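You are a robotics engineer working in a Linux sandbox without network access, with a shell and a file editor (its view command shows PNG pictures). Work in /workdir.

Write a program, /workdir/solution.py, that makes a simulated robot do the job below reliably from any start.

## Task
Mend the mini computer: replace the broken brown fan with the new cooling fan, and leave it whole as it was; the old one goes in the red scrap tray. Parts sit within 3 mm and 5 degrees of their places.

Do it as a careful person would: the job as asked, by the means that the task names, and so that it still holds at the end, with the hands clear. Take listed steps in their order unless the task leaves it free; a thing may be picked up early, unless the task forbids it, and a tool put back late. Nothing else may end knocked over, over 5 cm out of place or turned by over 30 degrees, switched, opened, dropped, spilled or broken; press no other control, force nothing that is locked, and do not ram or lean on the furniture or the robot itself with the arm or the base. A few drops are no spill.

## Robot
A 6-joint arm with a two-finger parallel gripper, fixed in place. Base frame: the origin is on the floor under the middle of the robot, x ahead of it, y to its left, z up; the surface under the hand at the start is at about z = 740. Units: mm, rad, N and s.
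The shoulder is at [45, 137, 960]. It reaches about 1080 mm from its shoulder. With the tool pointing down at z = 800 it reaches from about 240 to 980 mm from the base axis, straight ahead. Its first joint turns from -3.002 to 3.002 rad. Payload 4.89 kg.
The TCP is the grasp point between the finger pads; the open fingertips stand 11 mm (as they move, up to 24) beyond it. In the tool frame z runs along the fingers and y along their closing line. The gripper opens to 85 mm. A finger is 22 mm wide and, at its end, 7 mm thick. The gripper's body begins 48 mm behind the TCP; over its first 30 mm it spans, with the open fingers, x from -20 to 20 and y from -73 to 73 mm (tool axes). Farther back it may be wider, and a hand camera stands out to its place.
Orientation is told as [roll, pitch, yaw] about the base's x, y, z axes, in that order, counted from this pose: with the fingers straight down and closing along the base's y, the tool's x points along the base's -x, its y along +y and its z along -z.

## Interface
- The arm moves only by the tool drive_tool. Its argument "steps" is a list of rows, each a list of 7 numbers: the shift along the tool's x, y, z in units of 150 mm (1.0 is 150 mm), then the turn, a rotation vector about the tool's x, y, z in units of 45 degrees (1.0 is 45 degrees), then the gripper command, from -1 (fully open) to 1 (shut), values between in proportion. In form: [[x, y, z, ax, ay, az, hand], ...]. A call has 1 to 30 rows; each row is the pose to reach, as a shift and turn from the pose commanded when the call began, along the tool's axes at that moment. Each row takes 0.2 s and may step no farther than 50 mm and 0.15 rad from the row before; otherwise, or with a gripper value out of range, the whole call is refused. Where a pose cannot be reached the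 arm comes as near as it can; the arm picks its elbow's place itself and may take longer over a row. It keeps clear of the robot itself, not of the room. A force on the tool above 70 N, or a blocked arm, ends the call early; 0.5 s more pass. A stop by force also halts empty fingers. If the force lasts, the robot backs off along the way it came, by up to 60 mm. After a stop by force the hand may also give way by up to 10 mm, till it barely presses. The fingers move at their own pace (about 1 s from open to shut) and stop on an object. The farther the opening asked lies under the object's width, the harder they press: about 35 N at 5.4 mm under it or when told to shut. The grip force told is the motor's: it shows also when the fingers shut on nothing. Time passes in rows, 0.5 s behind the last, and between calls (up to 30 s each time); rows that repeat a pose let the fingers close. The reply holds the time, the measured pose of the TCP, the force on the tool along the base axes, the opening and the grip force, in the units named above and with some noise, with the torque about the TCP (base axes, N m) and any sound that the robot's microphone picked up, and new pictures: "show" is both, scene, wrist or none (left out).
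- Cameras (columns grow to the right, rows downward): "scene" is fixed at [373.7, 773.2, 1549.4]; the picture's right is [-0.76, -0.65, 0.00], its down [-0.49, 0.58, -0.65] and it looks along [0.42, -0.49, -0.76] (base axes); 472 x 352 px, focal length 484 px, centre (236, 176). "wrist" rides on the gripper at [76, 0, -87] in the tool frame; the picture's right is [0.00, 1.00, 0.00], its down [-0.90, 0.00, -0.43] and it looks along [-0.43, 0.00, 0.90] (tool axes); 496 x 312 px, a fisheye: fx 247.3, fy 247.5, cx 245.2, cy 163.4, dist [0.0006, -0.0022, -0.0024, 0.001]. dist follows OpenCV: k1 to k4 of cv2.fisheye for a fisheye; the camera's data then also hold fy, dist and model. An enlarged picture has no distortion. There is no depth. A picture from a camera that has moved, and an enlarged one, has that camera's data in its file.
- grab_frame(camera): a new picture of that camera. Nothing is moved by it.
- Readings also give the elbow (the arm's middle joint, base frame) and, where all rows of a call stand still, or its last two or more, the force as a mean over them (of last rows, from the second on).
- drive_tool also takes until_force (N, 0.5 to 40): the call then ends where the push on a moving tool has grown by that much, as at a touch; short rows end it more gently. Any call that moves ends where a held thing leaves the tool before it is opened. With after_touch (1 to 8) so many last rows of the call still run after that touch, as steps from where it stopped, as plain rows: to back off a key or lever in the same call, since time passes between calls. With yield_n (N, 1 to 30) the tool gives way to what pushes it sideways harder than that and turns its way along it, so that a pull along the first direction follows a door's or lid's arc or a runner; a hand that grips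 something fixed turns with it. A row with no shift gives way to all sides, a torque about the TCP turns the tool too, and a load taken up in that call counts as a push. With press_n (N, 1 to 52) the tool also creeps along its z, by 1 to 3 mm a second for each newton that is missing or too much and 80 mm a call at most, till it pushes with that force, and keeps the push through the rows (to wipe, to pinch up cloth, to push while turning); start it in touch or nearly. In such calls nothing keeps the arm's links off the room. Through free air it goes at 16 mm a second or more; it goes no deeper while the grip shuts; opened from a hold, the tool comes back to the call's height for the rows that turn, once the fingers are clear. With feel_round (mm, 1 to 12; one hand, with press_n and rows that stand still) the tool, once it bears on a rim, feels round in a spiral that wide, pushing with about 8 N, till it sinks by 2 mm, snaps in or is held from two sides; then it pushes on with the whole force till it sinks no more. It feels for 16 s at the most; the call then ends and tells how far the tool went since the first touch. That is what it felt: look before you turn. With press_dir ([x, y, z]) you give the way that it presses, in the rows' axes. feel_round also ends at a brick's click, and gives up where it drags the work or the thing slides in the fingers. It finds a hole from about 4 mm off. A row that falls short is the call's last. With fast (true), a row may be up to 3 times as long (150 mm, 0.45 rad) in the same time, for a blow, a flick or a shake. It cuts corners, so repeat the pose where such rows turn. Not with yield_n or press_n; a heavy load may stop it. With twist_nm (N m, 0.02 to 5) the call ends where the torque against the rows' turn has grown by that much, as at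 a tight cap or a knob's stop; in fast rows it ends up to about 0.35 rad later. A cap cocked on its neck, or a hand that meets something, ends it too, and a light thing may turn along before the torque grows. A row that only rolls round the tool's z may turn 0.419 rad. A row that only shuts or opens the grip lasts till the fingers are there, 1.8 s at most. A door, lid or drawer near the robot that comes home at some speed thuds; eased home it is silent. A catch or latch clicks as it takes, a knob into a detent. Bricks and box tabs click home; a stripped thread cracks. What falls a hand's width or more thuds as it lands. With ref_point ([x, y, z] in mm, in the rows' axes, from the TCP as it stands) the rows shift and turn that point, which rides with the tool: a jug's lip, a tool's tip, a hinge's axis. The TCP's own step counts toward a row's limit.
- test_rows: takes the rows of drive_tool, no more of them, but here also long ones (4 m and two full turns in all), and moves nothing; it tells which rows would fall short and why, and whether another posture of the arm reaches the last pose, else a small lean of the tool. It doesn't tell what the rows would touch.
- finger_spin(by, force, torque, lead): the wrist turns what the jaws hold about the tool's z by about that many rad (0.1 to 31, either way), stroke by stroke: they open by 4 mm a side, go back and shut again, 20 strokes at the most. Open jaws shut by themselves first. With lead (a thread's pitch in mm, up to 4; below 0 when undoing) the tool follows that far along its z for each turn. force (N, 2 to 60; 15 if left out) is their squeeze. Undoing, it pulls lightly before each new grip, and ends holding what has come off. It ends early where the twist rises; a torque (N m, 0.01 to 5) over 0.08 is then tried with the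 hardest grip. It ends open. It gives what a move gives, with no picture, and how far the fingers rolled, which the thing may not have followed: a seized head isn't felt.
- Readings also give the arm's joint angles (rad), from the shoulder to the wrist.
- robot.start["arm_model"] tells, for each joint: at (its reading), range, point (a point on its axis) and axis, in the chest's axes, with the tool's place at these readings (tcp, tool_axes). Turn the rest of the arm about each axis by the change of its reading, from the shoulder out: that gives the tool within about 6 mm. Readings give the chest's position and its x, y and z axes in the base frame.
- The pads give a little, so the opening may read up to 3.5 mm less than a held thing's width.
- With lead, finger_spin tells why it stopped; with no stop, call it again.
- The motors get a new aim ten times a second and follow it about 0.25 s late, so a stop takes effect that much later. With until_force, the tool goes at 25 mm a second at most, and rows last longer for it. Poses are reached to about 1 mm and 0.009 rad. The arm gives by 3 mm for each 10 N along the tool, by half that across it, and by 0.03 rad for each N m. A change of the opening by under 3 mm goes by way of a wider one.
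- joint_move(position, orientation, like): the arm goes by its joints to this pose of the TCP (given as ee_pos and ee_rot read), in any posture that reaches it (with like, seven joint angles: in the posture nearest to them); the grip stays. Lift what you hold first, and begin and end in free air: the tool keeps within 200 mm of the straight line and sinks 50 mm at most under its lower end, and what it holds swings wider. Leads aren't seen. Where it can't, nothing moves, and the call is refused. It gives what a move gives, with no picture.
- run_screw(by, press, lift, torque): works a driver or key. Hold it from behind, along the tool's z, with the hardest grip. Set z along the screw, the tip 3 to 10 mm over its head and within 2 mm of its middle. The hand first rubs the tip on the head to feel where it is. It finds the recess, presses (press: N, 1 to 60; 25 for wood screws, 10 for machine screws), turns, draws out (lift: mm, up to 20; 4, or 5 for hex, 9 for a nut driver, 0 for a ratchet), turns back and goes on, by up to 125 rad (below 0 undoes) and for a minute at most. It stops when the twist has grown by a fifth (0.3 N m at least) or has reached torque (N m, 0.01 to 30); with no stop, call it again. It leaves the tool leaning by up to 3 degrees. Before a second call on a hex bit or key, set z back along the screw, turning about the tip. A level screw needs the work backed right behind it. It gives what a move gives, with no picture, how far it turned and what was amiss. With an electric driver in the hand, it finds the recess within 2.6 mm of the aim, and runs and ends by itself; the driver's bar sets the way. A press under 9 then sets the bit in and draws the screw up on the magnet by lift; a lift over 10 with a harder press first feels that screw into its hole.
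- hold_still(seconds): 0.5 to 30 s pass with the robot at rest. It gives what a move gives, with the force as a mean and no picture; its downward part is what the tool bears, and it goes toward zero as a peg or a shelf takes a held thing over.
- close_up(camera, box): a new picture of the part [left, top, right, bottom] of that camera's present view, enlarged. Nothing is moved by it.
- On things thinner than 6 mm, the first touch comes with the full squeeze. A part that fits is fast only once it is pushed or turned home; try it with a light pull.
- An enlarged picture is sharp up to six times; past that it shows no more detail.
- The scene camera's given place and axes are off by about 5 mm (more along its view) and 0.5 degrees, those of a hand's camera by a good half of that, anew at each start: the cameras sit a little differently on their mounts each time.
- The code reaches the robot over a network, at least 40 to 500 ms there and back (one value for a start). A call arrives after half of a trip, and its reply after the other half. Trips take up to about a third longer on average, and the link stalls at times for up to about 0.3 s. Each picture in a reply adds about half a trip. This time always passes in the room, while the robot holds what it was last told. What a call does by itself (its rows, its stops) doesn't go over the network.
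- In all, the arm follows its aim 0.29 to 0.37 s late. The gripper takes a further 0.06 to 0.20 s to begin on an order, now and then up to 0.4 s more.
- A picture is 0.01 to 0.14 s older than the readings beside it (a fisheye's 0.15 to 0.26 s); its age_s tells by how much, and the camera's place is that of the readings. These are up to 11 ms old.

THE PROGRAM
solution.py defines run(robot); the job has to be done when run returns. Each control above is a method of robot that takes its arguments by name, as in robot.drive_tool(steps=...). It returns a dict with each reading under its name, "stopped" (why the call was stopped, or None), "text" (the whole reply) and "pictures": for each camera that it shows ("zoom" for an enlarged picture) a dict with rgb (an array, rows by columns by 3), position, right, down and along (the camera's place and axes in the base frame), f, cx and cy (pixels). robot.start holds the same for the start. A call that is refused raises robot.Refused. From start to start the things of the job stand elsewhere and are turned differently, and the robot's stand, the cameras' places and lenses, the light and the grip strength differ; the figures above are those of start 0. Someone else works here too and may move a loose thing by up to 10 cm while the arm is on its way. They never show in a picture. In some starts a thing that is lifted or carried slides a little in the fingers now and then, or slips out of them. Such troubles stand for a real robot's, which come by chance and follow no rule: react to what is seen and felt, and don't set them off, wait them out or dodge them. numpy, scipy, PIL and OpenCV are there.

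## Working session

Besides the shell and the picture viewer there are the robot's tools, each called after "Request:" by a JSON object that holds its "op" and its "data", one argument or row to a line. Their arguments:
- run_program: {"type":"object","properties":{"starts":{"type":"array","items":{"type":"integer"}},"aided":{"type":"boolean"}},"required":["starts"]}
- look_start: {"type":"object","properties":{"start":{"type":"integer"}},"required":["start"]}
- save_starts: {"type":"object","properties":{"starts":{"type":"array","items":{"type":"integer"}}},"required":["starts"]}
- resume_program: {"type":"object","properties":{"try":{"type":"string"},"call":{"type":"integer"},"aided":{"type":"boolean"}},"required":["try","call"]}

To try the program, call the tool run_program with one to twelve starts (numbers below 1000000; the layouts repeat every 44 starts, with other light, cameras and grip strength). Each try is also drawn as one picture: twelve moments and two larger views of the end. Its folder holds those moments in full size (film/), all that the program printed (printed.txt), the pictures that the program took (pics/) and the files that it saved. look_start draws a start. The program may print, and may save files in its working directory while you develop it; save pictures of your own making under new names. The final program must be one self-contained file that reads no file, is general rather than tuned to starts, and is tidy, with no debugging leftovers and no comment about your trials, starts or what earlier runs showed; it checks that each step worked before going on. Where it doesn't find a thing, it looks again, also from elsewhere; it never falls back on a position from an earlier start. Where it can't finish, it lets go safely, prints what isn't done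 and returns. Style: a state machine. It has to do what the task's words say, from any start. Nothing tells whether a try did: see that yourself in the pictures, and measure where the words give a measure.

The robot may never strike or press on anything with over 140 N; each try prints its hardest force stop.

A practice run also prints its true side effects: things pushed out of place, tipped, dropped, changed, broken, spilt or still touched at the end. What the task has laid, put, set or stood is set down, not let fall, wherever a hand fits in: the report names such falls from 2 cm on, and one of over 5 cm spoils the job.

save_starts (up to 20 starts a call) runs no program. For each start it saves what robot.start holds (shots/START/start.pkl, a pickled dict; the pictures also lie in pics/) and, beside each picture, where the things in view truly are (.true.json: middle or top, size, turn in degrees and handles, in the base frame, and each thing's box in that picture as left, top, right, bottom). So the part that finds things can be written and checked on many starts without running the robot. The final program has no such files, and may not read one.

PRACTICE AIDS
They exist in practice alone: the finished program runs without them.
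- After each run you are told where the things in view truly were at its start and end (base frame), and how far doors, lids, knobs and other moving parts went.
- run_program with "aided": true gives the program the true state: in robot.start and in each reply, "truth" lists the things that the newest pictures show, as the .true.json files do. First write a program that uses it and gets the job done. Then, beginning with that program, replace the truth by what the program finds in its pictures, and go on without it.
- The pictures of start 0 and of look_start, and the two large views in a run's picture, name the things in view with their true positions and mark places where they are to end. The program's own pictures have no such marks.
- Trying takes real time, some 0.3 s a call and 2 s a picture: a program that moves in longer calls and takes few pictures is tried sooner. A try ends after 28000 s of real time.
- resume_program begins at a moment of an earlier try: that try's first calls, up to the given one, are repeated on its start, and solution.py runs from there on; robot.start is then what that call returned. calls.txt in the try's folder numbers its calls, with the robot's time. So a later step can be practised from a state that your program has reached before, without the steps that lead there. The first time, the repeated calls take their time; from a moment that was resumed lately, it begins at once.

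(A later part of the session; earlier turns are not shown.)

```bash
cd /workdir && ls && ls dev src && cat dev/build.sh && wc -l src/* && cat dev/par.py
```

```text
dev
pics
runs
shots
solution.py
src
start0
dev:
build.sh
col.py
colstat.py
ctx.sh
dims.py
dims2.py
drop.py
drops.py
e1.py
e2.py
e3.py
e4.py
e5.py
ed.py
fv.py
g1.py
g2.py
hook.py
logsheet.py
m0.png
m1.png
m2.png
mont.py
par.py
prog.py
rect.py
res.py
s.png
s1.png
sheet.py
slips.py
src_v1
stat.pkl
stat.py
sum.py
t1.py
t2.py
t3.py
t4.py
t5.py
t6.py
tl.py
v0.py
x1.py
xlib.py

src:
a_head.py
b_shapes.py
c_vision.py
d_arm.py
e_bench.py
f_task.py
cd /workdir; cat src/a_head.py src/b_shapes.py src/c_vision.py src/d_arm.py src/e_bench.py src/f_task.py > dev/prog.py; cat dev/prog.py "$@" > solution.py; python3 -c "import solution" && wc -l dev/prog.py
   89 src/a_head.py
  173 src/b_shapes.py
  278 src/c_vision.py
  131 src/d_arm.py
  189 src/e_bench.py
  428 src/f_task.py
 1288 total
SALT=3; MAXDROP=1; OVER_TRAY=True; RANGE=(0.15,0.3); PDROP={'old fan':1}
```

```bash
cd /workdir && cat src/a_head* src/b_shapes*
```

```text
"""Replace the broken fan of a mini computer.

The lid and the fan clip are taken off and laid aside, the old fan goes into the scrap tray, the new
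fan goes onto its pins, and the clip and the lid are snapped back.  Each step is a state of `Repair`.

Lengths are in mm and angles in rad.  Poses are 4 x 4 matrices in the base frame.  The "hand" frame is
the tool frame turned over, so that its z points up when the fingers point down.
"""
from collections import Counter, defaultdict, namedtuple
from contextlib import suppress
from functools import cache, cached_property, partial
from itertools import product

import cv2
import numpy as np
from scipy.optimize import least_squares
from scipy.spatial import cKDTree
from scipy.spatial.transform import Rotation

TABLE_Z = 740.0
RANDOM = np.random.default_rng(0)


# ---------------------------------------------------------------------------------------- geometry

def frame(position=(0, 0, 0), turn=(0, 0, 0)):
    """The pose, or stack of poses, with this position and rotation vector."""
    rotation = Rotation.from_rotvec(turn).as_matrix()
    pose = np.zeros(rotation.shape[:-2] + (4, 4))
    pose[..., :3, :3], pose[..., :3, 3], pose[..., 3, 3] = rotation, position, 1
    return pose


def level(x, y, z, yaw=0.0):
    c, s = np.cos(yaw), np.sin(yaw)
    return np.array([[c, -s, 0, x], [s, c, 0, y], [0, 0, 1, z], [0, 0, 0, 1]], float)


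def lifted(pose, height):
    return level(0, 0, height) @ pose


def apply(pose, points):
    """Points carried by a pose, or by each of a stack of poses."""
    return points @ np.swapaxes(pose[..., :3, :3], -1, -2) + pose[..., None, :3, 3]


def between(a, b):
    """Pose b as seen from pose a."""
    return np.linalg.inv(a) @ b


def turn_of(pose):
    return Rotation.from_matrix(pose[..., :3, :3]).as_rotvec()


def yaw_of(pose):
    return np.arctan2(pose[1, 0] - pose[0, 1], pose[0, 0] + pose[1, 1])


def tilt_of(pose):
    return np.arccos(np.clip(pose[2, 2], -1, 1))


def distance(a, b):
    return np.linalg.norm(a[:3, 3] - b[:3, 3])


def angle_between(a, b):
    return np.linalg.norm(turn_of(between(a, b)))


def wrap(angle):
    return (angle + np.pi) % (2 * np.pi) - np.pi


def grid(*axes):
    return np.array(list(product(*axes)), float)


def box_points(box, step):
    """Points that fill a box (low corner, high corner), at most a step apart."""
    return grid(*(np.linspace(a, b, int(np.ceil((b - a) / step)) + 1) for a, b in zip(*box)))


def centred(half_x, half_y, bottom, top, x=0.0, y=0.0):
    return np.array([[x - half_x, y - half_y, bottom], [x + half_x, y + half_y, top]], float)


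# ------------------------------------------------------------------------------------------ shapes

UP, DOWN, NO_FACE = np.array([0.0, 0, 1]), np.array([0.0, 0, -1]), np.zeros(3)
UPRIGHT, ON_SIDE, UPSIDE_DOWN = (frame(turn=(angle, 0, 0)) for angle in (0, np.pi / 2, np.pi))
CAMERA_BODY, WRIST_BODY = centred(28, 30, 62, 115, x=-76), centred(45, 45, 90, 240)
FINGER_ROOM = 16.0          # how much wider than a part the fingers open
Grip = namedtuple("Grip", "hand width cost")


def finger_length(opening):
    """How far the fingertips stand beyond the TCP; they swing forward as they close."""
    return np.sqrt(57.5 ** 2 - (opening / 2 - 5.5) ** 2) - 33


def gripper_solids(opening):
    """Boxes that hold the fingers, their links and the gripper's body, in the hand frame."""
    tip, inner = -finger_length(opening), opening / 2
    sides = ((11.5, inner, inner + 8, tip, tip + 40), (15, inner + 2, inner + 21, tip + 13, tip + 65),
             (20, inner + 2, inner + 33, tip + 43, 90), (20, 0, 40, 48, 90))
    return [centred(x, (b - a) / 2, low, high, y=s * (a + b) / 2) for x, a, b, low, high in sides for s in (1, -1)]


@cache
def hand_points(width):
    """Points that fill the wrist, the camera and the fingers, both open and shut on this width."""
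    boxes = [*gripper_solids(width), *gripper_solids(width + FINGER_ROOM), CAMERA_BODY, WRIST_BODY]
    return np.concatenate([box_points(box, 6 if box[0, 2] < 30 else 15) for box in boxes])


class Shape:
    """The solids, edges and colours of a thing, in a frame at the middle of its bounding box.

    An edge shows where exactly one of its two faces is turned to the camera.  Colours count less in
    recognising a glossy thing, and more where they alone tell it from another.
    """

    def __init__(self, name, solids, turns, attitudes=(UPRIGHT,), colour_weight=0.3):
        self.name, self.solids, self.attitudes, self.colour_weight = name, solids, attitudes, colour_weight
        self.corners = np.concatenate([grid(*box.T) for box in solids])
        self.half = self.corners.max(axis=0)
        self.radius = np.linalg.norm(self.half)
        self.alike = [level(0, 0, 0, 2 * np.pi * k / turns) for k in range(turns)]
        self.edges = np.zeros((0, 4, 3))                            # point, direction, normals of both faces
        self.patches = defaultdict(lambda: np.zeros((0, 2, 3)))     # for each colour: point, normal of its face
        self.grips = []

    def rest_height(self, pose=UPRIGHT):
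        """How high the middle is above the lowest point, with the shape turned as in this pose."""
        return -(pose[..., 2, :3] @ self.corners.T).min(axis=-1)

    def line(self, start, end, count, face, other=NO_FACE):
        start, end = np.array(start, float), np.array(end, float)
        along = (end - start) / np.linalg.norm(end - start)
        steps = (np.arange(count) + 0.5) / count
        self.edges = np.concatenate([self.edges, [(start + s * (end - start), along, face, other) for s in steps]])

    def outline(self, box, step, margin=0.0):
        """The twelve edges of a box, leaving out a margin at the corners."""
        for axis in range(3):
            length = box[1, axis] - box[0, axis] - 2 * margin
            if length < step / 2:
                continue
            i, j = (axis + 1) % 3, (axis + 2) % 3
            for a, b in product((0, 1), repeat=2):
                ends = box + [[margin], [-margin]]
                ends[:, i], ends[:, j] = box[a, i], box[b, j]
                self.line(*ends, round(length / step), np.eye(3)[i] * (2 * a - 1), np.eye(3)[j] * (2 * b - 1))

    def rectangle(self, half_x, half_y, z, counts, x=0.0, margin=0.0):
        """A rectangle that shows from above."""
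        for s in (1, -1):
            self.line((x - half_x + margin, s * half_y, z), (x + half_x - margin, s * half_y, z), counts[0], UP)
            self.line((x + s * half_x, margin - half_y, z), (x + s * half_x, half_y - margin, z), counts[1], UP)

    def circle(self, x, y, z, radius, count, face=UP):
        for angle in 2 * np.pi * (np.arange(count) + 0.5) / count:
            c, s = np.cos(angle), np.sin(angle)
            point = x + radius * c, y + radius * s, z
            self.edges = np.concatenate([self.edges, [(point, (-s, c, 0), face, NO_FACE)]])

    def patch(self, colour, points, face=NO_FACE):
        self.patches[colour] = np.concatenate([self.patches[colour], [(point, face) for point in points]])

    def pinch(self, width, tip_height, shifts, side=UPRIGHT, cost=0):
        """Grips from above that close along y, or so from another side; a straight one costs least."""
        for alike, shift, pitch in product(self.alike, shifts, np.arange(-6, 7) * np.pi / 12):
            tips = side @ frame((shift, 0, tip_height + 11 * abs(np.sin(pitch))), (0, pitch, 0))
            hand = alike @ tips @ level(0, 0, finger_length(width))
            self.grips.append(Grip(hand, width, cost + 6 * tilt_of(hand) + abs(shift) / 5))


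def make_case():
    walls = [centred(2, 70, -30, 30, x=s * 78) for s in (1, -1)] + [centred(80, 2, -30, 30, y=s * 68) for s in (1, -1)]
    posts = [centred(4, 4, -30, 20, y=s * 42) for s in (1, -1)]
    board, heat_sink = centred(80, 70, -30, -19), centred(27, 28, -30, -4)
    drive, memory = centred(10.5, 34.4, -16.2, -14.7, -57, 12), [centred(3.2, 34.2, -19.4, -12.5, x) for x in (52, 64)]
    case = Shape("case", [*walls, *posts, board, heat_sink, drive, *memory], 1, colour_weight=0.15)
    case.rectangle(76.35, 66.35, 30, (18, 16), margin=3)
    case.outline(drive, 3, margin=2)
    for slot in memory:
        case.outline(slot, 6, margin=1.5)
    case.patch("green", grid((-36, 36), range(-30, 31, 15), [-19]))
    case.patch("navy", grid((-62, -52), range(-15, 40, 13), [-15]))
    return case


def make_lid():
    plate = centred(80, 70, -5, -2)
    lid = Shape("lid", [plate, centred(76, 66, -12, -5), centred(41, 20, -2, 12)], 2)
    lid.outline(plate, 6, margin=4)
    for k in range(-5, 6):
        lid.rectangle(1.65, 15.12, 12.15, (1, 2), x=6.4 * k)
    lid.patch("grey", grid(np.linspace(-72, 72, 6), np.linspace(-62, 62, 6), [-2]), UP)
    lid.pinch(40, 0.5, (0, -15, 15))
    return lid


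def make_clip():
    plate, handle = centred(49.8, 7.95, -7.5, -3.5), centred(16.7, 6.5, -3.5, 7.2)
    clip = Shape("clip", [plate, handle], 2, (UPRIGHT, ON_SIDE, UPSIDE_DOWN))
    clip.outline(handle, 4, margin=1.5)
    clip.edges = clip.edges[clip.edges[:, 0, 2] > handle[0, 2]]     # the handle's foot blends into the plate
    clip.outline(plate, 3, margin=1)
    for x, face in product((-42, 42), (UP, DOWN)):
        clip.circle(x, 0, 2 * face[2] - 5.5, 3.4, 12, face)
    clip.patch("blue", grid(np.linspace(-47, 47, 9), (-5.5, 5.5), [-5.5]))
    clip.patch("blue", grid((-13, 0, 13), (-4, 4), (0, 5)))
    clip.pinch(13, -2, (0, -7, 7))
    clip.pinch(33.4, -2, (0, -4, 4), level(0, 0, 0, np.pi / 2), cost=4)
    clip.pinch(16, 0, (0, -20, 20), UPSIDE_DOWN)
    return clip


def make_fan(name, frame_colour, rotor_colour):
    """A square frame with a hole in each corner; the hub shows on top, a cross of struts below."""
    body = centred(25, 25, -7.5, 7.5)
    fan = Shape(name, [body], 4, (UPRIGHT, ON_SIDE, UPSIDE_DOWN), colour_weight=0.4)
    fan.outline(body, 3.5, margin=0.5)
    fan.circle(0, 0, 6.5, 10.4, 24)
    for face in UP, DOWN:
        fan.circle(0, 0, 7.5 * face[2], 22.75, 24, face)
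        for x, y in product((-20, 20), repeat=2):
            fan.circle(x, y, 7.5 * face[2], 2.35, 8, face)
    for quarter in fan.alike:
        for y in -1.5, 1.5:
            fan.line(*apply(quarter, grid((3, 21), [y], [-7.5])), 3, DOWN)
        for face in UP, DOWN:
            fan.patch(frame_colour, apply(quarter, grid([23], (-15, 15), [7.5 * face[2]])), face)
        fan.patch(frame_colour, apply(quarter, grid([25], (-21, 0, 21), (-4, 4))), quarter[:3, 0])
        fan.patch(frame_colour, apply(quarter, grid((3, 7), [0], [-7.5])), DOWN)
        fan.patch(rotor_colour, apply(quarter, np.array([[3, 0, 6.5], [7, 0, 6.5], [5, 5, 6.5]])), UP)
    for side in UPRIGHT, UPSIDE_DOWN:
        fan.pinch(50, -4.8, (0, -12, 12), side)
    return fan


def make_tray():
    walls = [centred(3, 55, -12.5, 12.5, x=s * 62) for s in (1, -1)]
    walls += [centred(65, 3, -12.5, 12.5, y=s * 52) for s in (1, -1)]
    tray = Shape("tray", walls + [centred(65, 55, -12.5, TRAY_FLOOR - 12.5)], 2)
    tray.rectangle(65, 55, 11, (16, 14), margin=14)
    tray.patch("red", np.r_[grid((-56, 56), range(-40, 41, 16), [5]), grid(range(-48, 49, 16), (-46, 46), [5])])
    return tray


TRAY_FLOOR = 4.0
CASE, LID, CLIP, TRAY = make_case(), make_lid(), make_clip(), make_tray()
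OLD_FAN, NEW_FAN = make_fan("old fan", "tan", "tan"), make_fan("new fan", "black", "white")

# Where the parts belong, in the frame of the case.
SEATS = {LID: level(0, 0, 35), CLIP: level(0, 0, 18.5, np.pi / 2), OLD_FAN: level(0, 0, 3.5), NEW_FAN: level(0, 0, 3.5)}
```

```bash
cd /workdir && cat src/c_vision*
```

```text
# ------------------------------------------------------------------------------------------ vision

# Ranges of log(red / blue), of the excess of green and of brightness, all relative to the table.
COLOURS = {
    "table": [((-0.13, 0.10), (-0.07, 0.07), (-0.9, 0.6))],
    "grey": [((0.09, 0.42), (-0.12, 0.08), (-4.0, -0.2))],
    "black": [((0.09, 0.45), (-0.12, 0.08), (-4.0, -0.65))],
    "white": [((0.16, 0.44), (-0.08, 0.08), (-0.4, 1.5))],
    "tan": [((0.42, 0.80), (-0.07, 0.12), (-2.0, 0.6))],
    "blue": [((-2.0, -0.42), (-0.06, 0.20), (-2.4, 0.6)), ((-0.6, -0.19), (-0.14, 0.05), (-0.9, 0.6))],
    "navy": [((-1.5, -0.2), (-0.25, 0.05), (-2.2, 0.0))],
    "red": [((0.9, 3.0), (-1.2, -0.3), (-2.6, 0.3))],
    "green": [((-0.8, 0.6), (0.2, 1.5), (-3.0, 0.3))],
}
EDGE_DIRECTIONS = 8


class View:
    """A picture with its camera, and with the known things that block the sight."""

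    def __init__(self, picture, mount=UPRIGHT, table_colour=None, blockers=(), case=None):
        self.picture, self.table_colour, self.blockers, self.case = picture, table_colour, blockers, case
        self.rgb = picture["rgb"].astype(np.float32)
        self.size = np.array(self.rgb.shape[1::-1])
        self.told = np.eye(4)
        self.told[:3] = np.c_[picture["right"], picture["down"], picture["along"], picture["position"]]
        self.camera = self.told @ mount
        self.masks = {}

    def project(self, points, camera=None):
        """The pixels at which these points appear."""
        camera, lens = self.camera if camera is None else camera, self.picture
        x, y, z = np.moveaxis((points - camera[:3, 3]) @ camera[:3, :3], -1, 0)
        if lens.get("model") == "fisheye":
            off_axis = np.hypot(x, y) + 1e-9
            angle = np.arctan2(off_axis, z)
            scale = angle * np.polyval([*lens["dist"][::-1], 1], angle ** 2) / off_axis
        else:
            scale = 1 / np.maximum(z, 1.0)
        u, v = lens["cx"] + lens["f"] * x * scale, lens["cy"] + lens.get("fy", lens["f"]) * y * scale
        return np.stack([u, v], axis=-1) - 0.5

    def eye(self, poses):
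        """The camera's place in the frame of each pose."""
        return np.einsum("...ji,...j->...i", poses[..., :3, :3], self.camera[:3, 3] - poses[..., :3, 3])

    @cached_property
    def clear(self):
        """True where the picture is not blocked, and false along its border."""
        blocked = np.ones(self.rgb.shape[:2], np.uint8)
        blocked[4:-4, 4:-4] = 0
        for pose, box in self.blockers:
            pixels = self.project(apply(pose, box_points(box + [[-1], [1]], 25)))
            cv2.fillConvexPoly(blocked, cv2.convexHull(pixels.clip(-9999, 9999).astype(np.int32)), 1)
        return blocked == 0

    def behind_wall(self, points):
        """True for points whose line of sight passes through a wall of the case."""
        local, eye = apply(np.linalg.inv(self.case), points), self.eye(self.case)
        at_rim = local + (eye - local) * np.maximum(CASE.half[2] - local[..., 2:], 0) / (eye[2] - local[..., 2:])
        starts_within, ends_within = ((abs(p[..., :2]) < CASE.half[:2] - 2).all(axis=-1) for p in (local, at_rim))
        return starts_within != ends_within

    def spot(self, points):
        """The pixels of these points, their rows and columns, and whether the camera can see them."""
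        pixels = self.project(points)
        columns, rows = np.moveaxis(np.rint(pixels.clip(0, self.size - 1)).astype(int), -1, 0)
        clear = self.clear[rows, columns]
        return pixels, (rows, columns), clear if self.case is None else clear & ~self.behind_wall(points)

    def mask(self, colour):
        """How well each pixel has this colour, from 0 to 1."""
        if colour not in self.masks:
            smooth = cv2.GaussianBlur(self.rgb, (0, 0), 0.8)
            red, green, blue = np.moveaxis(np.log((smooth + 4) / (self.table_colour + 4)), -1, 0)
            values = np.stack([red - blue, green - (red + blue) / 2, (red + green + blue) / 3], axis=-1)[..., None, :]
            low, high = np.moveaxis(COLOURS[colour], -1, 0)
            depth = np.minimum(values - low, high - values).min(axis=-1).max(axis=-1)
            self.masks[colour] = np.clip(0.5 + depth / 0.06, 0, 1)
        return self.masks[colour]

    @cached_property
    def edge_distance(self):
        """For each direction, how far each pixel is from an edge that runs that way."""
        smooth = np.log(cv2.GaussianBlur(self.rgb, (0, 0), 1.0) + 16) * 1000
        dx, dy = cv2.Sobel(smooth, -1, 1, 0), cv2.Sobel(smooth, -1, 0, 1)
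        channel = np.hypot(dx, dy).argmax(axis=2)[..., None]
        dx, dy = (np.take_along_axis(d, channel, 2)[..., 0] for d in (dx, dy))
        edges = cv2.Canny(dx.astype(np.int16), dy.astype(np.int16), 130, 220, L2gradient=True) > 0
        runs = np.arctan2(dx, -dy)
        near = [abs(wrap(2 * (runs - k * np.pi / EDGE_DIRECTIONS))) < 2.1 * np.pi / EDGE_DIRECTIONS
                for k in range(EDGE_DIRECTIONS)]
        return np.array([cv2.distanceTransform((~(edges & n)).astype(np.uint8), cv2.DIST_L2, 3) for n in near])

    def outline(self, shape, poses):
        """Like spot, for a shape's edge points; also their directions, and which of them face the camera."""
        points, along, face, other = np.moveaxis(shape.edges, 1, 0)
        eye = self.eye(poses)
        facing = (eye @ face.T > (points * face).sum(1)) ^ (eye @ other.T > (points * other).sum(1))
        pixels, at, clear = self.spot(apply(poses, points))
        return pixels, at, clear, self.project(apply(poses, points + along)) - pixels, facing

    def edge_tally(self, shape, poses, tolerance):
        """For each pose: how many edge points lie on the picture's edges, are in sight, and face the camera."""
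        _, at, clear, along, facing = self.outline(shape, poses)
        direction = np.rint(np.arctan2(along[..., 1], along[..., 0]) * EDGE_DIRECTIONS / np.pi).astype(int)
        reach = np.maximum(1.5, tolerance * self.picture["f"] / np.linalg.norm(self.eye(poses), axis=-1))
        near = np.exp(-0.5 * (self.edge_distance[(direction % EDGE_DIRECTIONS, *at)] / reach[..., None]) ** 2)
        return np.sum([near * facing * clear, facing * clear, facing], axis=-1)

    def colour_tally(self, shape, poses):
        """For each pose: how many patches have their colour, are in sight, and face the camera."""
        tally, eye = 0, self.eye(poses)
        for colour, patches in shape.patches.items():
            points, face = np.moveaxis(patches, 1, 0)
            facing = eye @ face.T >= (points * face).sum(1)
            _, at, clear = self.spot(apply(poses, points))
            tally = tally + np.sum([self.mask(colour)[at] * facing * clear, facing * clear, facing], axis=-1)
        return tally

    def match(self, shape, pose, reach):
        """The shape's edge points, the pixels of the sharpest edge near each, and the normals there."""
        pixels, _, clear, along, facing = self.outline(shape, pose)
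        along /= np.linalg.norm(along, axis=1, keepdims=True) + 1e-9
        normals = along[:, ::-1] * [-1, 1]
        offsets = np.arange(-reach - 1, reach + 1.1, 0.5)
        across = pixels[:, None] + normals[:, None] * offsets[:, None]
        profiles = sum(cv2.remap(self.rgb, (across + k * along[:, None]).astype(np.float32), None, cv2.INTER_LINEAR)
                       for k in (-1, 0, 1)) / 3
        slopes = np.linalg.norm(profiles[:, 2:] - profiles[:, :-2], axis=2)
        best = slopes[:, 1:-1].argmax(axis=1) + 1
        before, peak, after = (slopes[np.arange(len(best)), best + k] for k in (-1, 0, 1))
        offset = offsets[best + 1] + 0.25 * (before - after) / np.minimum(before - 2 * peak + after, -1e-6)
        good = facing & clear & (peak > 3) & (peak >= np.maximum(before, after))
        return shape.edges[good, 0], (pixels + normals * offset[:, None])[good], normals[good]

    def misfit(self, matches, pose, camera=None):
        points, pixels, normals = matches
        return ((self.project(apply(pose, points), camera) - pixels) * normals).sum(1)


def share_of(tallies):
    """The share of right points among those in sight; too few in sight count as wrong."""
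    right, in_sight, facing = sum(tallies)
    return right / np.maximum(in_sight, 0.4 * facing + 1)


def colour_score(shape, views, poses):
    return share_of(view.colour_tally(shape, poses) for view in views)


def score(shape, views, poses, tolerance=0.3):
    """How well each pose explains the views to within so many mm, from 0 to 1."""
    edges = share_of(view.edge_tally(shape, poses, tolerance) for view in views)
    return edges + shape.colour_weight * (colour_score(shape, views, poses) - edges)


def best_of(poses, count, rate):
    """So many poses with the highest rating, best first."""
    ratings = np.concatenate([rate(poses[k:k + 1000]) for k in range(0, len(poses), 1000)])
    return poses[np.argsort(-ratings)[:count]]


def moved(pose, change):
    """A pose shifted and turned along its own axes."""
    return pose @ frame(change[..., :3], change[..., 3:])


def straying(guess, spread, poses):
    """A penalty for each pose that grows with its distance from a guess, counted in spreads."""
    offsets = between(guess, poses)
    changes = np.c_[offsets[:, :3, 3], turn_of(offsets)]
    return 0.02 * ((changes / np.add(spread, 1e-6)) ** 2).sum(axis=1)


def search(shape, views, guesses, spread, penalty=lambda poses: 0, count=500, rounds=9):
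    """The best pose near the guesses, by a swarm that draws together; spread is in the shape's own axes."""
    spread, swarm = np.array(spread, float), guesses.reshape(-1, 4, 4)
    widest = max(spread[:3].max(), spread[3:].max() * shape.radius / 2, 1.0)
    for k, size in enumerate(widest * (0.3 / widest) ** np.linspace(0, 1, rounds)):
        step = np.minimum(spread, np.repeat([size, 2 * size / shape.radius], 3))
        fresh = count * (3 if k == 0 else 1)
        swarm = np.r_[swarm, moved(RANDOM.choice(swarm, fresh), RANDOM.normal(size=(fresh, 6)) * step)]
        swarm = best_of(swarm, count // 20, lambda p: score(shape, views, p, min(0.6 * size, 4)) - penalty(p))
    return swarm[0]


def refine(shape, views, pose, spread):
    """The pose that lays the shape's edges on the pictures' edges to a fraction of a pixel."""
    spread, change = np.array(spread, float), np.zeros(6)
    for reach in (4, 2, 2):
        matches = [v.match(shape, moved(pose, change * spread), reach) for v in views]

        def errors(x):
            return np.concatenate([v.misfit(m, moved(pose, x * spread)) for v, m in zip(views, matches)] + [0.3 * x])

        change = least_squares(errors, change, bounds=(-2, 2), loss="cauchy", f_scale=0.5, max_nfev=20).x
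    return moved(pose, change * spread)


def fit(shape, views, guess, spread):
    """The shape's pose near a guess, and its score."""
    penalty = partial(straying, guess, spread)
    starts = guess, search(shape, views, guess, spread, penalty)
    poses = np.array([refine(shape, views, start, spread) for start in starts])
    scores = score(shape, views, poses)
    best = np.argmax(scores - penalty(poses))
    return poses[best], scores[best]


def work_area(step, height, near=300, far=1030):
    """Points of a level grid in front of the robot."""
    x, y = np.meshgrid(np.arange(0, far + 60, step), np.arange(-far, far, step))
    radius = np.hypot(x - 60, y)
    return np.c_[x.ravel(), y.ravel(), np.full(x.size, height)][((radius > near) & (radius < far)).ravel()]


def sightings(shape, view, height, count=3):
    """The likeliest upright poses of a shape at this height, anywhere within reach."""
    step = shape.radius / 7
    places = work_area(step, height)
    places = best_of(frame(places, np.zeros_like(places)), 800, partial(colour_score, shape, [view]))
    poses = np.array([places @ level(0, 0, 0, yaw) for yaw in np.arange(0, 2 * np.pi / len(shape.alike), 0.2)])
    scores = np.array([score(shape, [view], turned, step / 2) for turned in poses])
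    found = []
    while len(found) < count and scores.max() > 0.45:
        best = poses.reshape(-1, 4, 4)[scores.argmax()]
        scores[np.linalg.norm(poses[..., :3, 3] - best[:3, 3], axis=-1) < shape.radius / 2] = 0
        found.append(search(shape, [view], best, (step / 2, step / 2, 0, 0, 0, 0.1), count=200, rounds=5))
    return found


def fit_fallen(shape, views, around, reach, count=12000):
    """The pose and score of a part that lies any way up within reach of a place."""
    results = []
    for attitude in shape.attitudes:
        places = around + RANDOM.uniform(-1, 1, (count, 3)) * (reach, reach, min(reach, 45))
        for _ in range(3):
            poses = frame(places, RANDOM.uniform(0, 2 * np.pi, (count, 1)) * UP) @ attitude
            poses = poses @ frame(turn=RANDOM.normal(size=(count, 3)) * RANDOM.uniform(0, 0.5, (count, 1)))
            poses[:, 2, 3] = np.maximum(poses[:, 2, 3], TABLE_Z + shape.rest_height(poses))
            poses = best_of(poses, count // 10, partial(colour_score, shape, views))
            poses = best_of(poses, 60, partial(score, shape, views, tolerance=4))
            places = RANDOM.choice(poses[:, :3, 3], count) + RANDOM.normal(size=(count, 3)) * 6
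        rough = search(shape, views, poses, (5, 5, 5, 0.2, 0.2, 0.2), count=800)
        results.append(fit(shape, views, rough, (3, 3, 3, 0.15, 0.15, 0.15)))
    return max(results, key=lambda result: result[1])


def table_colour(view):
    """The commonest colour in the part of the work area that the view shows."""
    _, at, clear = view.spot(work_area(20, TABLE_Z, 450, 850))
    colours = cv2.blur(view.rgb, (3, 3))[at][clear] + 4
    hues = np.log(colours[:, :2] / colours[:, 2:])
    alike = np.linalg.norm(hues[:, None] - hues, axis=2) < 0.04
    return np.median(colours[alike[alike.sum(axis=1).argmax()]], axis=0) - 4


def calibrate(views, poses):
    """The hand camera's mounting error, from views of the closed lid and its pose in each.

    Also gives the lid's pose that all views agree on, and the misfit that remains, in pixels.
    """
    mount_spread, lid_spread = np.array([3, 3, 5, 0.008, 0.008, 0.008]), np.array([10, 10, 0, 0, 0, 0.05])
    start = level(*poses[-1][:2, 3], TABLE_Z + CASE.half[2] + SEATS[LID][2, 3], yaw_of(poses[-1]))
    matches = [v.match(LID, pose, 2) for v, pose in zip(views, poses)]

    def unpack(x):
        return moved(UPRIGHT, x[:6] * mount_spread), moved(start, x[6:] * lid_spread)

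    def errors(x):
        mount, lid = unpack(x)
        return np.concatenate([v.misfit(m, lid, v.told @ mount) for v, m in zip(views, matches)] + [0.1 * x])

    best = least_squares(errors, np.zeros(12), loss="soft_l1", f_scale=0.3)
    return *unpack(best.x), np.percentile(abs(best.fun), 75)
```

```bash
cd /workdir && cat src/d_arm* src/e_bench*
```

```text
# --------------------------------------------------------------------------------------------- arm

BASE_AXIS = np.array([60.0, 0.0, 0.0])
SHOULDER_Z, ARM_LENGTH, WRIST_OFFSET = 960.0, 815.5, 134.0
HAND_TO_TOOL = np.array([-1.0, 1.0, -1.0])


class Trouble(Exception):
    """A step did not go as planned."""


def polar(pose):
    """Radius, azimuth, height, the wrist's twist from its middle, and the lean of a hand pose."""
    x, y, z = pose[:3, 3] - BASE_AXIS
    radius, azimuth, yaw = np.hypot(x, y), np.arctan2(y, x), yaw_of(pose)
    twist = wrap(yaw - azimuth + np.arcsin(min(WRIST_OFFSET / radius, 1)))
    lean = turn_of(level(0, 0, 0, -azimuth) @ pose @ level(0, 0, 0, azimuth - yaw))
    return np.array([radius, azimuth, z, twist, *lean[:2]])


def from_polar(radius, azimuth, z, twist=0.0, roll=0.0, pitch=0.0):
    turn = level(0, 0, 0, twist - np.arcsin(WRIST_OFFSET / radius))
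    return level(*BASE_AXIS, azimuth) @ frame((radius, 0, z), (roll, pitch, 0)) @ turn


def wrist_of(pose):
    return pose[:3, 3] + 242 * pose[:3, 2] - BASE_AXIS


def meets_body(pose):
    return np.hypot(*wrist_of(pose)[:2]) < 320


def posture(pose):
    """How much higher the arm can bring the hand from this pose, and the angle of its last joint."""
    up, wrist = pose[:3, 2], wrist_of(pose)
    heading = np.arctan2(wrist[1], wrist[0]) - np.arcsin(min(WRIST_OFFSET / np.hypot(*wrist[:2]), 1))
    out, across, _ = level(0, 0, 0, heading)[:3, :3].T
    ahead = np.cross(across, up)
    ahead /= np.linalg.norm(ahead)
    forearm_end = wrist - 100 * ahead
    room = SHOULDER_Z + np.sqrt(max(ARM_LENGTH ** 2 - (forearm_end @ out) ** 2, 0)) - forearm_end[2]
    return room, np.arctan2(np.cross(ahead, pose[:3, 0]) @ up, ahead @ pose[:3, 0])


def headroom(pose):
    return posture(pose)[0]


def at_height(pose, z):
    """The pose at this height, or as high as the arm reaches there."""
    return lifted(pose, min(z - pose[2, 3], headroom(pose)))


class Arm:
    """Moves the hand and keeps track of its commanded pose, from which the rows are counted."""

    def __init__(self, robot):
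        self.robot, self.reading = robot, robot.start
        self.aim, self.grip, self.sounds = self.pose, -1.0, ""

    @property
    def pose(self):
        return frame(self.reading["ee_pos"], Rotation.from_euler("xyz", self.reading["ee_rot"]).as_rotvec())

    @property
    def opening(self):
        return self.reading["opening"]

    def note(self, reading):
        self.reading = reading
        self.sounds += str(reading.get("heard") or "")

    def drive(self, poses, **options):
        """Run rows through these poses; gives the reason why they were stopped, if they were."""
        steps = [between(self.aim, pose) for pose in poses]
        rows = [[*(HAND_TO_TOOL * s[:3, 3] / 150), *(HAND_TO_TOOL * turn_of(s) * 4 / np.pi), self.grip] for s in steps]
        self.note(self.robot.drive_tool(steps=np.array(rows).tolist(), **options))
        self.aim = poses[-1]
        if any(key.startswith("out of reach") for key in self.reading) and not self.reading["stopped"]:
            self.regain_aim()
            if distance(self.aim, poses[-1]) > 6:
                raise Trouble("the arm does not reach there")
        return self.reading["stopped"]

    def regain_aim(self):
        """After a stop the commanded pose is only roughly known; a joint move to a given pose fixes it."""
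        self.aim, reading = self.pose, self.reading
        with suppress(self.robot.Refused):
            self.note(self.robot.joint_move(position=reading["ee_pos"], orientation=reading["ee_rot"],
                                            like=reading["joint angles"]))

    def move(self, goal, step=40.0):
        """Go through free air, starting and ending gently and keeping the wrist within its range."""
        start, first, last = self.aim, polar(self.aim), polar(goal)

        def along(share):
            radius, azimuth, z = polar(level(*start[:3, 3] + share * (goal[:3, 3] - start[:3, 3])))[:3]
            turns = first[3:] + share * (last - first)[3:]
            return from_polar(max(radius, min(first[0], last[0], 400)), azimuth, z, *turns)

        probes = [along(share) for share in np.linspace(0, 1, 11)]
        pace = max(max(distance(a, b) / step, angle_between(a, b) / 0.135) for a, b in zip(probes, probes[1:]))
        count = int(15 * pace) + 2
        if count > 28:
            self.move(along(0.5), step)
            self.move(goal, step)
            return
        stopped = self.drive([along(s * s * (3 - 2 * s)) for s in np.arange(1, count) / count] + [goal] * 3)
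        if stopped:
            self.regain_aim()
            raise Trouble(stopped)

    def feel(self, goal, force, step=2.0):
        """Go slowly and straight to a pose; true if the move was stopped, as by a touch with this force."""
        start, way = self.aim, between(self.aim, goal)
        change, length = np.r_[way[:3, 3], turn_of(way)], distance(start, goal)
        count = min(int(max(length / step, angle_between(start, goal) / 0.02)) + 1, 30)
        stopped = self.drive([moved(start, change * k / count) for k in range(1, count + 1)], until_force=force)
        if stopped:
            done = between(start, self.pose)[:3, 3] @ change[:3] / max(length ** 2, 1.0)
            self.aim = moved(start, change * np.clip(done, 0, 1))
        return bool(stopped)

    def open_to(self, width):
        grip = float(np.clip(1 - 2 * width / 85, -1, 1))
        if grip != self.grip:
            self.grip = grip
            self.drive([self.aim])


# ------------------------------------------------------------------------------------------- bench

GOOD_FIT = 0.72             # the least score at which a thing counts as seen
FAIR_FIT = 0.6              # the same for a part that is seen from several sides, or between the fingers
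LOOKOUT_Z = 1020.0
FALL_REACH = 150.0          # how far from the hand a fallen part is sought


def inside(points, pose, box, margin=0.0):
    local = apply(np.linalg.inv(pose), points)
    return ((local > box[0] - margin) & (local < box[1] + margin)).all(axis=-1)


def gap_to(shape, pose, points):
    """The level distance from each point to the outline of a shape."""
    outside = abs(apply(np.linalg.inv(level(*pose[:3, 3], yaw_of(pose))), points))[..., :2] - shape.half[:2]
    return np.linalg.norm(np.maximum(outside, 0), axis=-1)


def seat_height(part):
    return TABLE_Z + CASE.half[2] + SEATS[part][2, 3]


def flattened(shape, pose):
    """The nearest pose in which a thing lies flat on the table, in the tray or on its seat."""
    heights = [TABLE_Z + shape.rest_height()]
    if shape in SEATS:
        heights += [heights[0] + TRAY_FLOOR, seat_height(shape)]
    return level(*pose[:2, 3], min(heights, key=lambda z: abs(z - pose[2, 3])), yaw_of(pose))


def lies_flat(shape, pose):
    return tilt_of(pose) < 0.05 and distance(pose, flattened(shape, pose)) < 2


class Bench:
    """What is known about the things on the table, and the ways to look for them."""

    def __init__(self, robot, arm):
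        self.robot, self.arm = robot, arm
        self.lenses = robot.start["pictures"]
        self.camera_in_hand = between(arm.pose, View(self.lenses["wrist"]).told)
        self.mounts = {"wrist": np.eye(4), "scene": np.eye(4)}
        self.depth_doubt = {"wrist": 6.0, "scene": 6.0}
        self.table_colours = {}
        self.poses = {}
        self.held, self.in_hand = None, None
        self.cells = work_area(10, TABLE_Z, 200, 1100)
        self.bare = np.zeros(len(self.cells), bool)

    def view(self, camera, reply, target=None):
        hand = self.arm.pose
        blockers = [(hand, box) for box in gripper_solids(self.arm.opening)]
        if self.held not in (None, target):
            blockers += [(hand @ self.in_hand, box) for box in self.held.solids]
        picture, = reply["pictures"].values()
        case = self.poses.get(CASE) if target in SEATS else None
        return View(picture, self.mounts[camera], self.table_colours.get(camera), blockers, case)

    def wide_view(self, camera):
        """The whole picture; the hand camera's also adds to the map of the bare table."""
        view = self.view(camera, self.robot.grab_frame(camera=camera))
        if CASE not in self.poses or camera not in self.table_colours:
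            view.table_colour = self.table_colours[camera] = table_colour(view)
        if camera == "wrist" and LID in self.poses:
            _, at, clear = view.spot(self.cells)
            self.bare |= clear & (view.mask("table")[at] > 0.5)
        return view

    def close_view(self, shape, pose, margin, camera="wrist"):
        """An enlarged picture of a shape's place; the whole picture if that place is out of sight."""
        lens = View(self.lenses[camera])
        place = self.arm.pose @ self.camera_in_hand if camera == "wrist" else lens.told
        corners = apply(pose, shape.corners)[:, None] + grid((-margin, margin), (-margin, margin), [0])
        pixels = lens.project(corners.reshape(-1, 3), place @ self.mounts[camera]).clip(0, lens.size)
        low, high = pixels.min(axis=0), pixels.max(axis=0)
        if (high - low).min() < 12:
            return self.wide_view(camera)
        return self.view(camera, self.robot.close_up(camera=camera, box=[int(v) for v in (*low, *high)]), shape)

    def record(self, shape, pose):
        """Note a pose, turned as little as may be from the last one; what lies in a case or tray goes along."""
        last = self.poses.get(shape)
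        if shape not in SEATS or lies_flat(shape, pose):
            pose = flattened(shape, pose)
        if last is not None:
            pose = min((pose @ alike for alike in shape.alike), key=partial(angle_between, last))
        if last is not None and shape not in SEATS:
            for part, place in self.poses.items():
                if part in SEATS and gap_to(shape, last, place[None, :3, 3])[0] == 0:
                    self.poses[part] = pose @ between(last, place)
        self.poses[shape] = pose

    def measure(self, shape, guess=None, spread=6.0, camera="wrist"):
        """Measure a thing that lies flat near where it is expected, without moving; true if it was seen there."""
        guess = self.poses[shape] if guess is None else guess
        view = self.close_view(shape, guess, 2 * spread + 3, camera)
        spreads = spread, spread, self.depth_doubt[camera], 0, 0, min(0.15, spread / shape.radius)
        pose, quality = fit(shape, [view], guess, spreads)
        if quality > GOOD_FIT:
            self.record(shape, lifted(pose, guess[2, 3] - pose[2, 3]))
        return quality > GOOD_FIT

    def is_still_there(self, part):
        known = self.poses[part]
        pose, quality = fit(part, [self.close_view(part, known, 10)], known, (2, 2, 2, 0.03, 0.03, 0.03))
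        return quality > FAIR_FIT and distance(pose, known) < 5

    def measure_grip(self):
        """Measure how the held part sits in the fingers; true if it was seen there."""
        hand = self.arm.pose
        guess = hand @ self.in_hand
        view = self.close_view(self.held, guess, 10)
        aligned = abs(self.in_hand[1, :3])
        pose, quality = fit(self.held, [view], guess, np.r_[6 - 5 * aligned, 0.02 + 0.13 * aligned])
        if quality > FAIR_FIT:
            self.in_hand, self.poses[self.held] = between(hand, pose), pose
        return quality > FAIR_FIT

    def scan(self, shape, camera, view=None):
        """Look for an upright thing all over a camera's picture; true if it was found."""
        view = view or self.wide_view(camera)
        heights = [TABLE_Z + shape.rest_height()]
        if shape is LID and CLIP not in self.poses:
            heights.insert(0, seat_height(LID))
        return any(self.measure(shape, pose, 5.0, camera) for z in heights for pose in sightings(shape, view, z))

    def lookouts(self, shape):
        """Hand poses from which to look for a thing: near where it was, and then all over the table."""
        known = self.poses.get(shape, next(iter(self.poses.values()), self.arm.pose))
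        radius, azimuth = polar(known)[:2]
        nearby = [(np.clip(radius - 40, 450, 760), azimuth + side) for side in (0, 0.2, -0.2)]
        others = sorted(product((500, 700), np.arange(-0.6, 1.5, 0.5)), key=lambda place: abs(place[1] - azimuth))
        return [from_polar(*place, LOOKOUT_Z) for place in nearby + others]

    def find(self, shape, most=None):
        """Look for an upright thing with both cameras, from one place after another; true if it was found."""
        for lookout in self.lookouts(shape)[:most]:
            self.arm.move(lookout)
            if self.scan(shape, "wrist") or self.scan(shape, "scene"):
                return True
        return False

    def study(self, shape):
        """Look from three sides for a thing that lies any way up near its last place; true if it was found."""
        pose, twists = level(*self.poses[shape][:2, 3], TABLE_Z + 35), [-2.1, 0.0, 2.1]
        for reach in FALL_REACH, 25.0:
            views = []
            for twist in twists:
                radius, azimuth = polar(from_polar(*polar(pose)[:3], twist) @ level(-40, 0, 0))[:2]
                self.arm.move(from_polar(np.clip(radius, 400, 850), azimuth, LOOKOUT_Z, twist))
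                views.append(self.close_view(shape, pose, reach))
            pose, quality = fit_fallen(shape, views, pose[:3, 3], reach)
            twists.reverse()
        if quality > FAIR_FIT:
            self.record(shape, pose)
        return quality > FAIR_FIT

    def skyline(self):
        """The height of the highest thing on the table."""
        tops = [apply(pose, shape.corners)[:, 2].max() for shape, pose in self.poses.items() if shape is not self.held]
        return max(tops, default=TABLE_Z)

    def crowding(self, hand, width, ignore):
        """How many points of the hand would be in the table or in other things."""
        points = apply(hand, hand_points(width))
        points = points[points[:, 2] < self.skyline() + 2]
        hit = points[:, 2] < TABLE_Z + 0.5
        for shape, pose in self.poses.items():
            if shape is not ignore and inside(points, pose, [-shape.half, shape.half], 1.5).any():
                for box in shape.solids:
                    hit |= inside(points, pose, box, 1.5)
        return hit.sum()

    def parking_place(self, part):
        """An upright pose on the bare table, near the part and with room all round."""
        others = {s: p for s, p in self.poses.items() if s is not part}
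        taken = ~self.bare | (np.min([gap_to(s, p, self.cells) for s, p in others.items()], axis=0) == 0)
        room = cKDTree(self.cells[taken]).query(self.cells)[0] - np.hypot(*part.half[:2])
        radius, here = np.linalg.norm((self.cells - BASE_AXIS)[:, :2], axis=1), self.poses[part][:3, 3]
        cost = np.linalg.norm(self.cells - here, axis=1) + 0.3 * radius - 4 * np.minimum(room, 50)
        for shape, share in product(set(others) - {CASE}, (0.3, 0.5, 0.7)):
            cost += 60 * (gap_to(shape, others[shape], here + share * (self.cells - here)) < part.half[0])
        cost[(room < 15) | (radius < 400) | (radius > 850)] = np.inf
        if np.isinf(cost.min()):
            raise Trouble(f"there is no room for the {part.name}")
        return level(*self.cells[cost.argmin(), :2], TABLE_Z + part.rest_height(), yaw_of(self.poses[part]))
```

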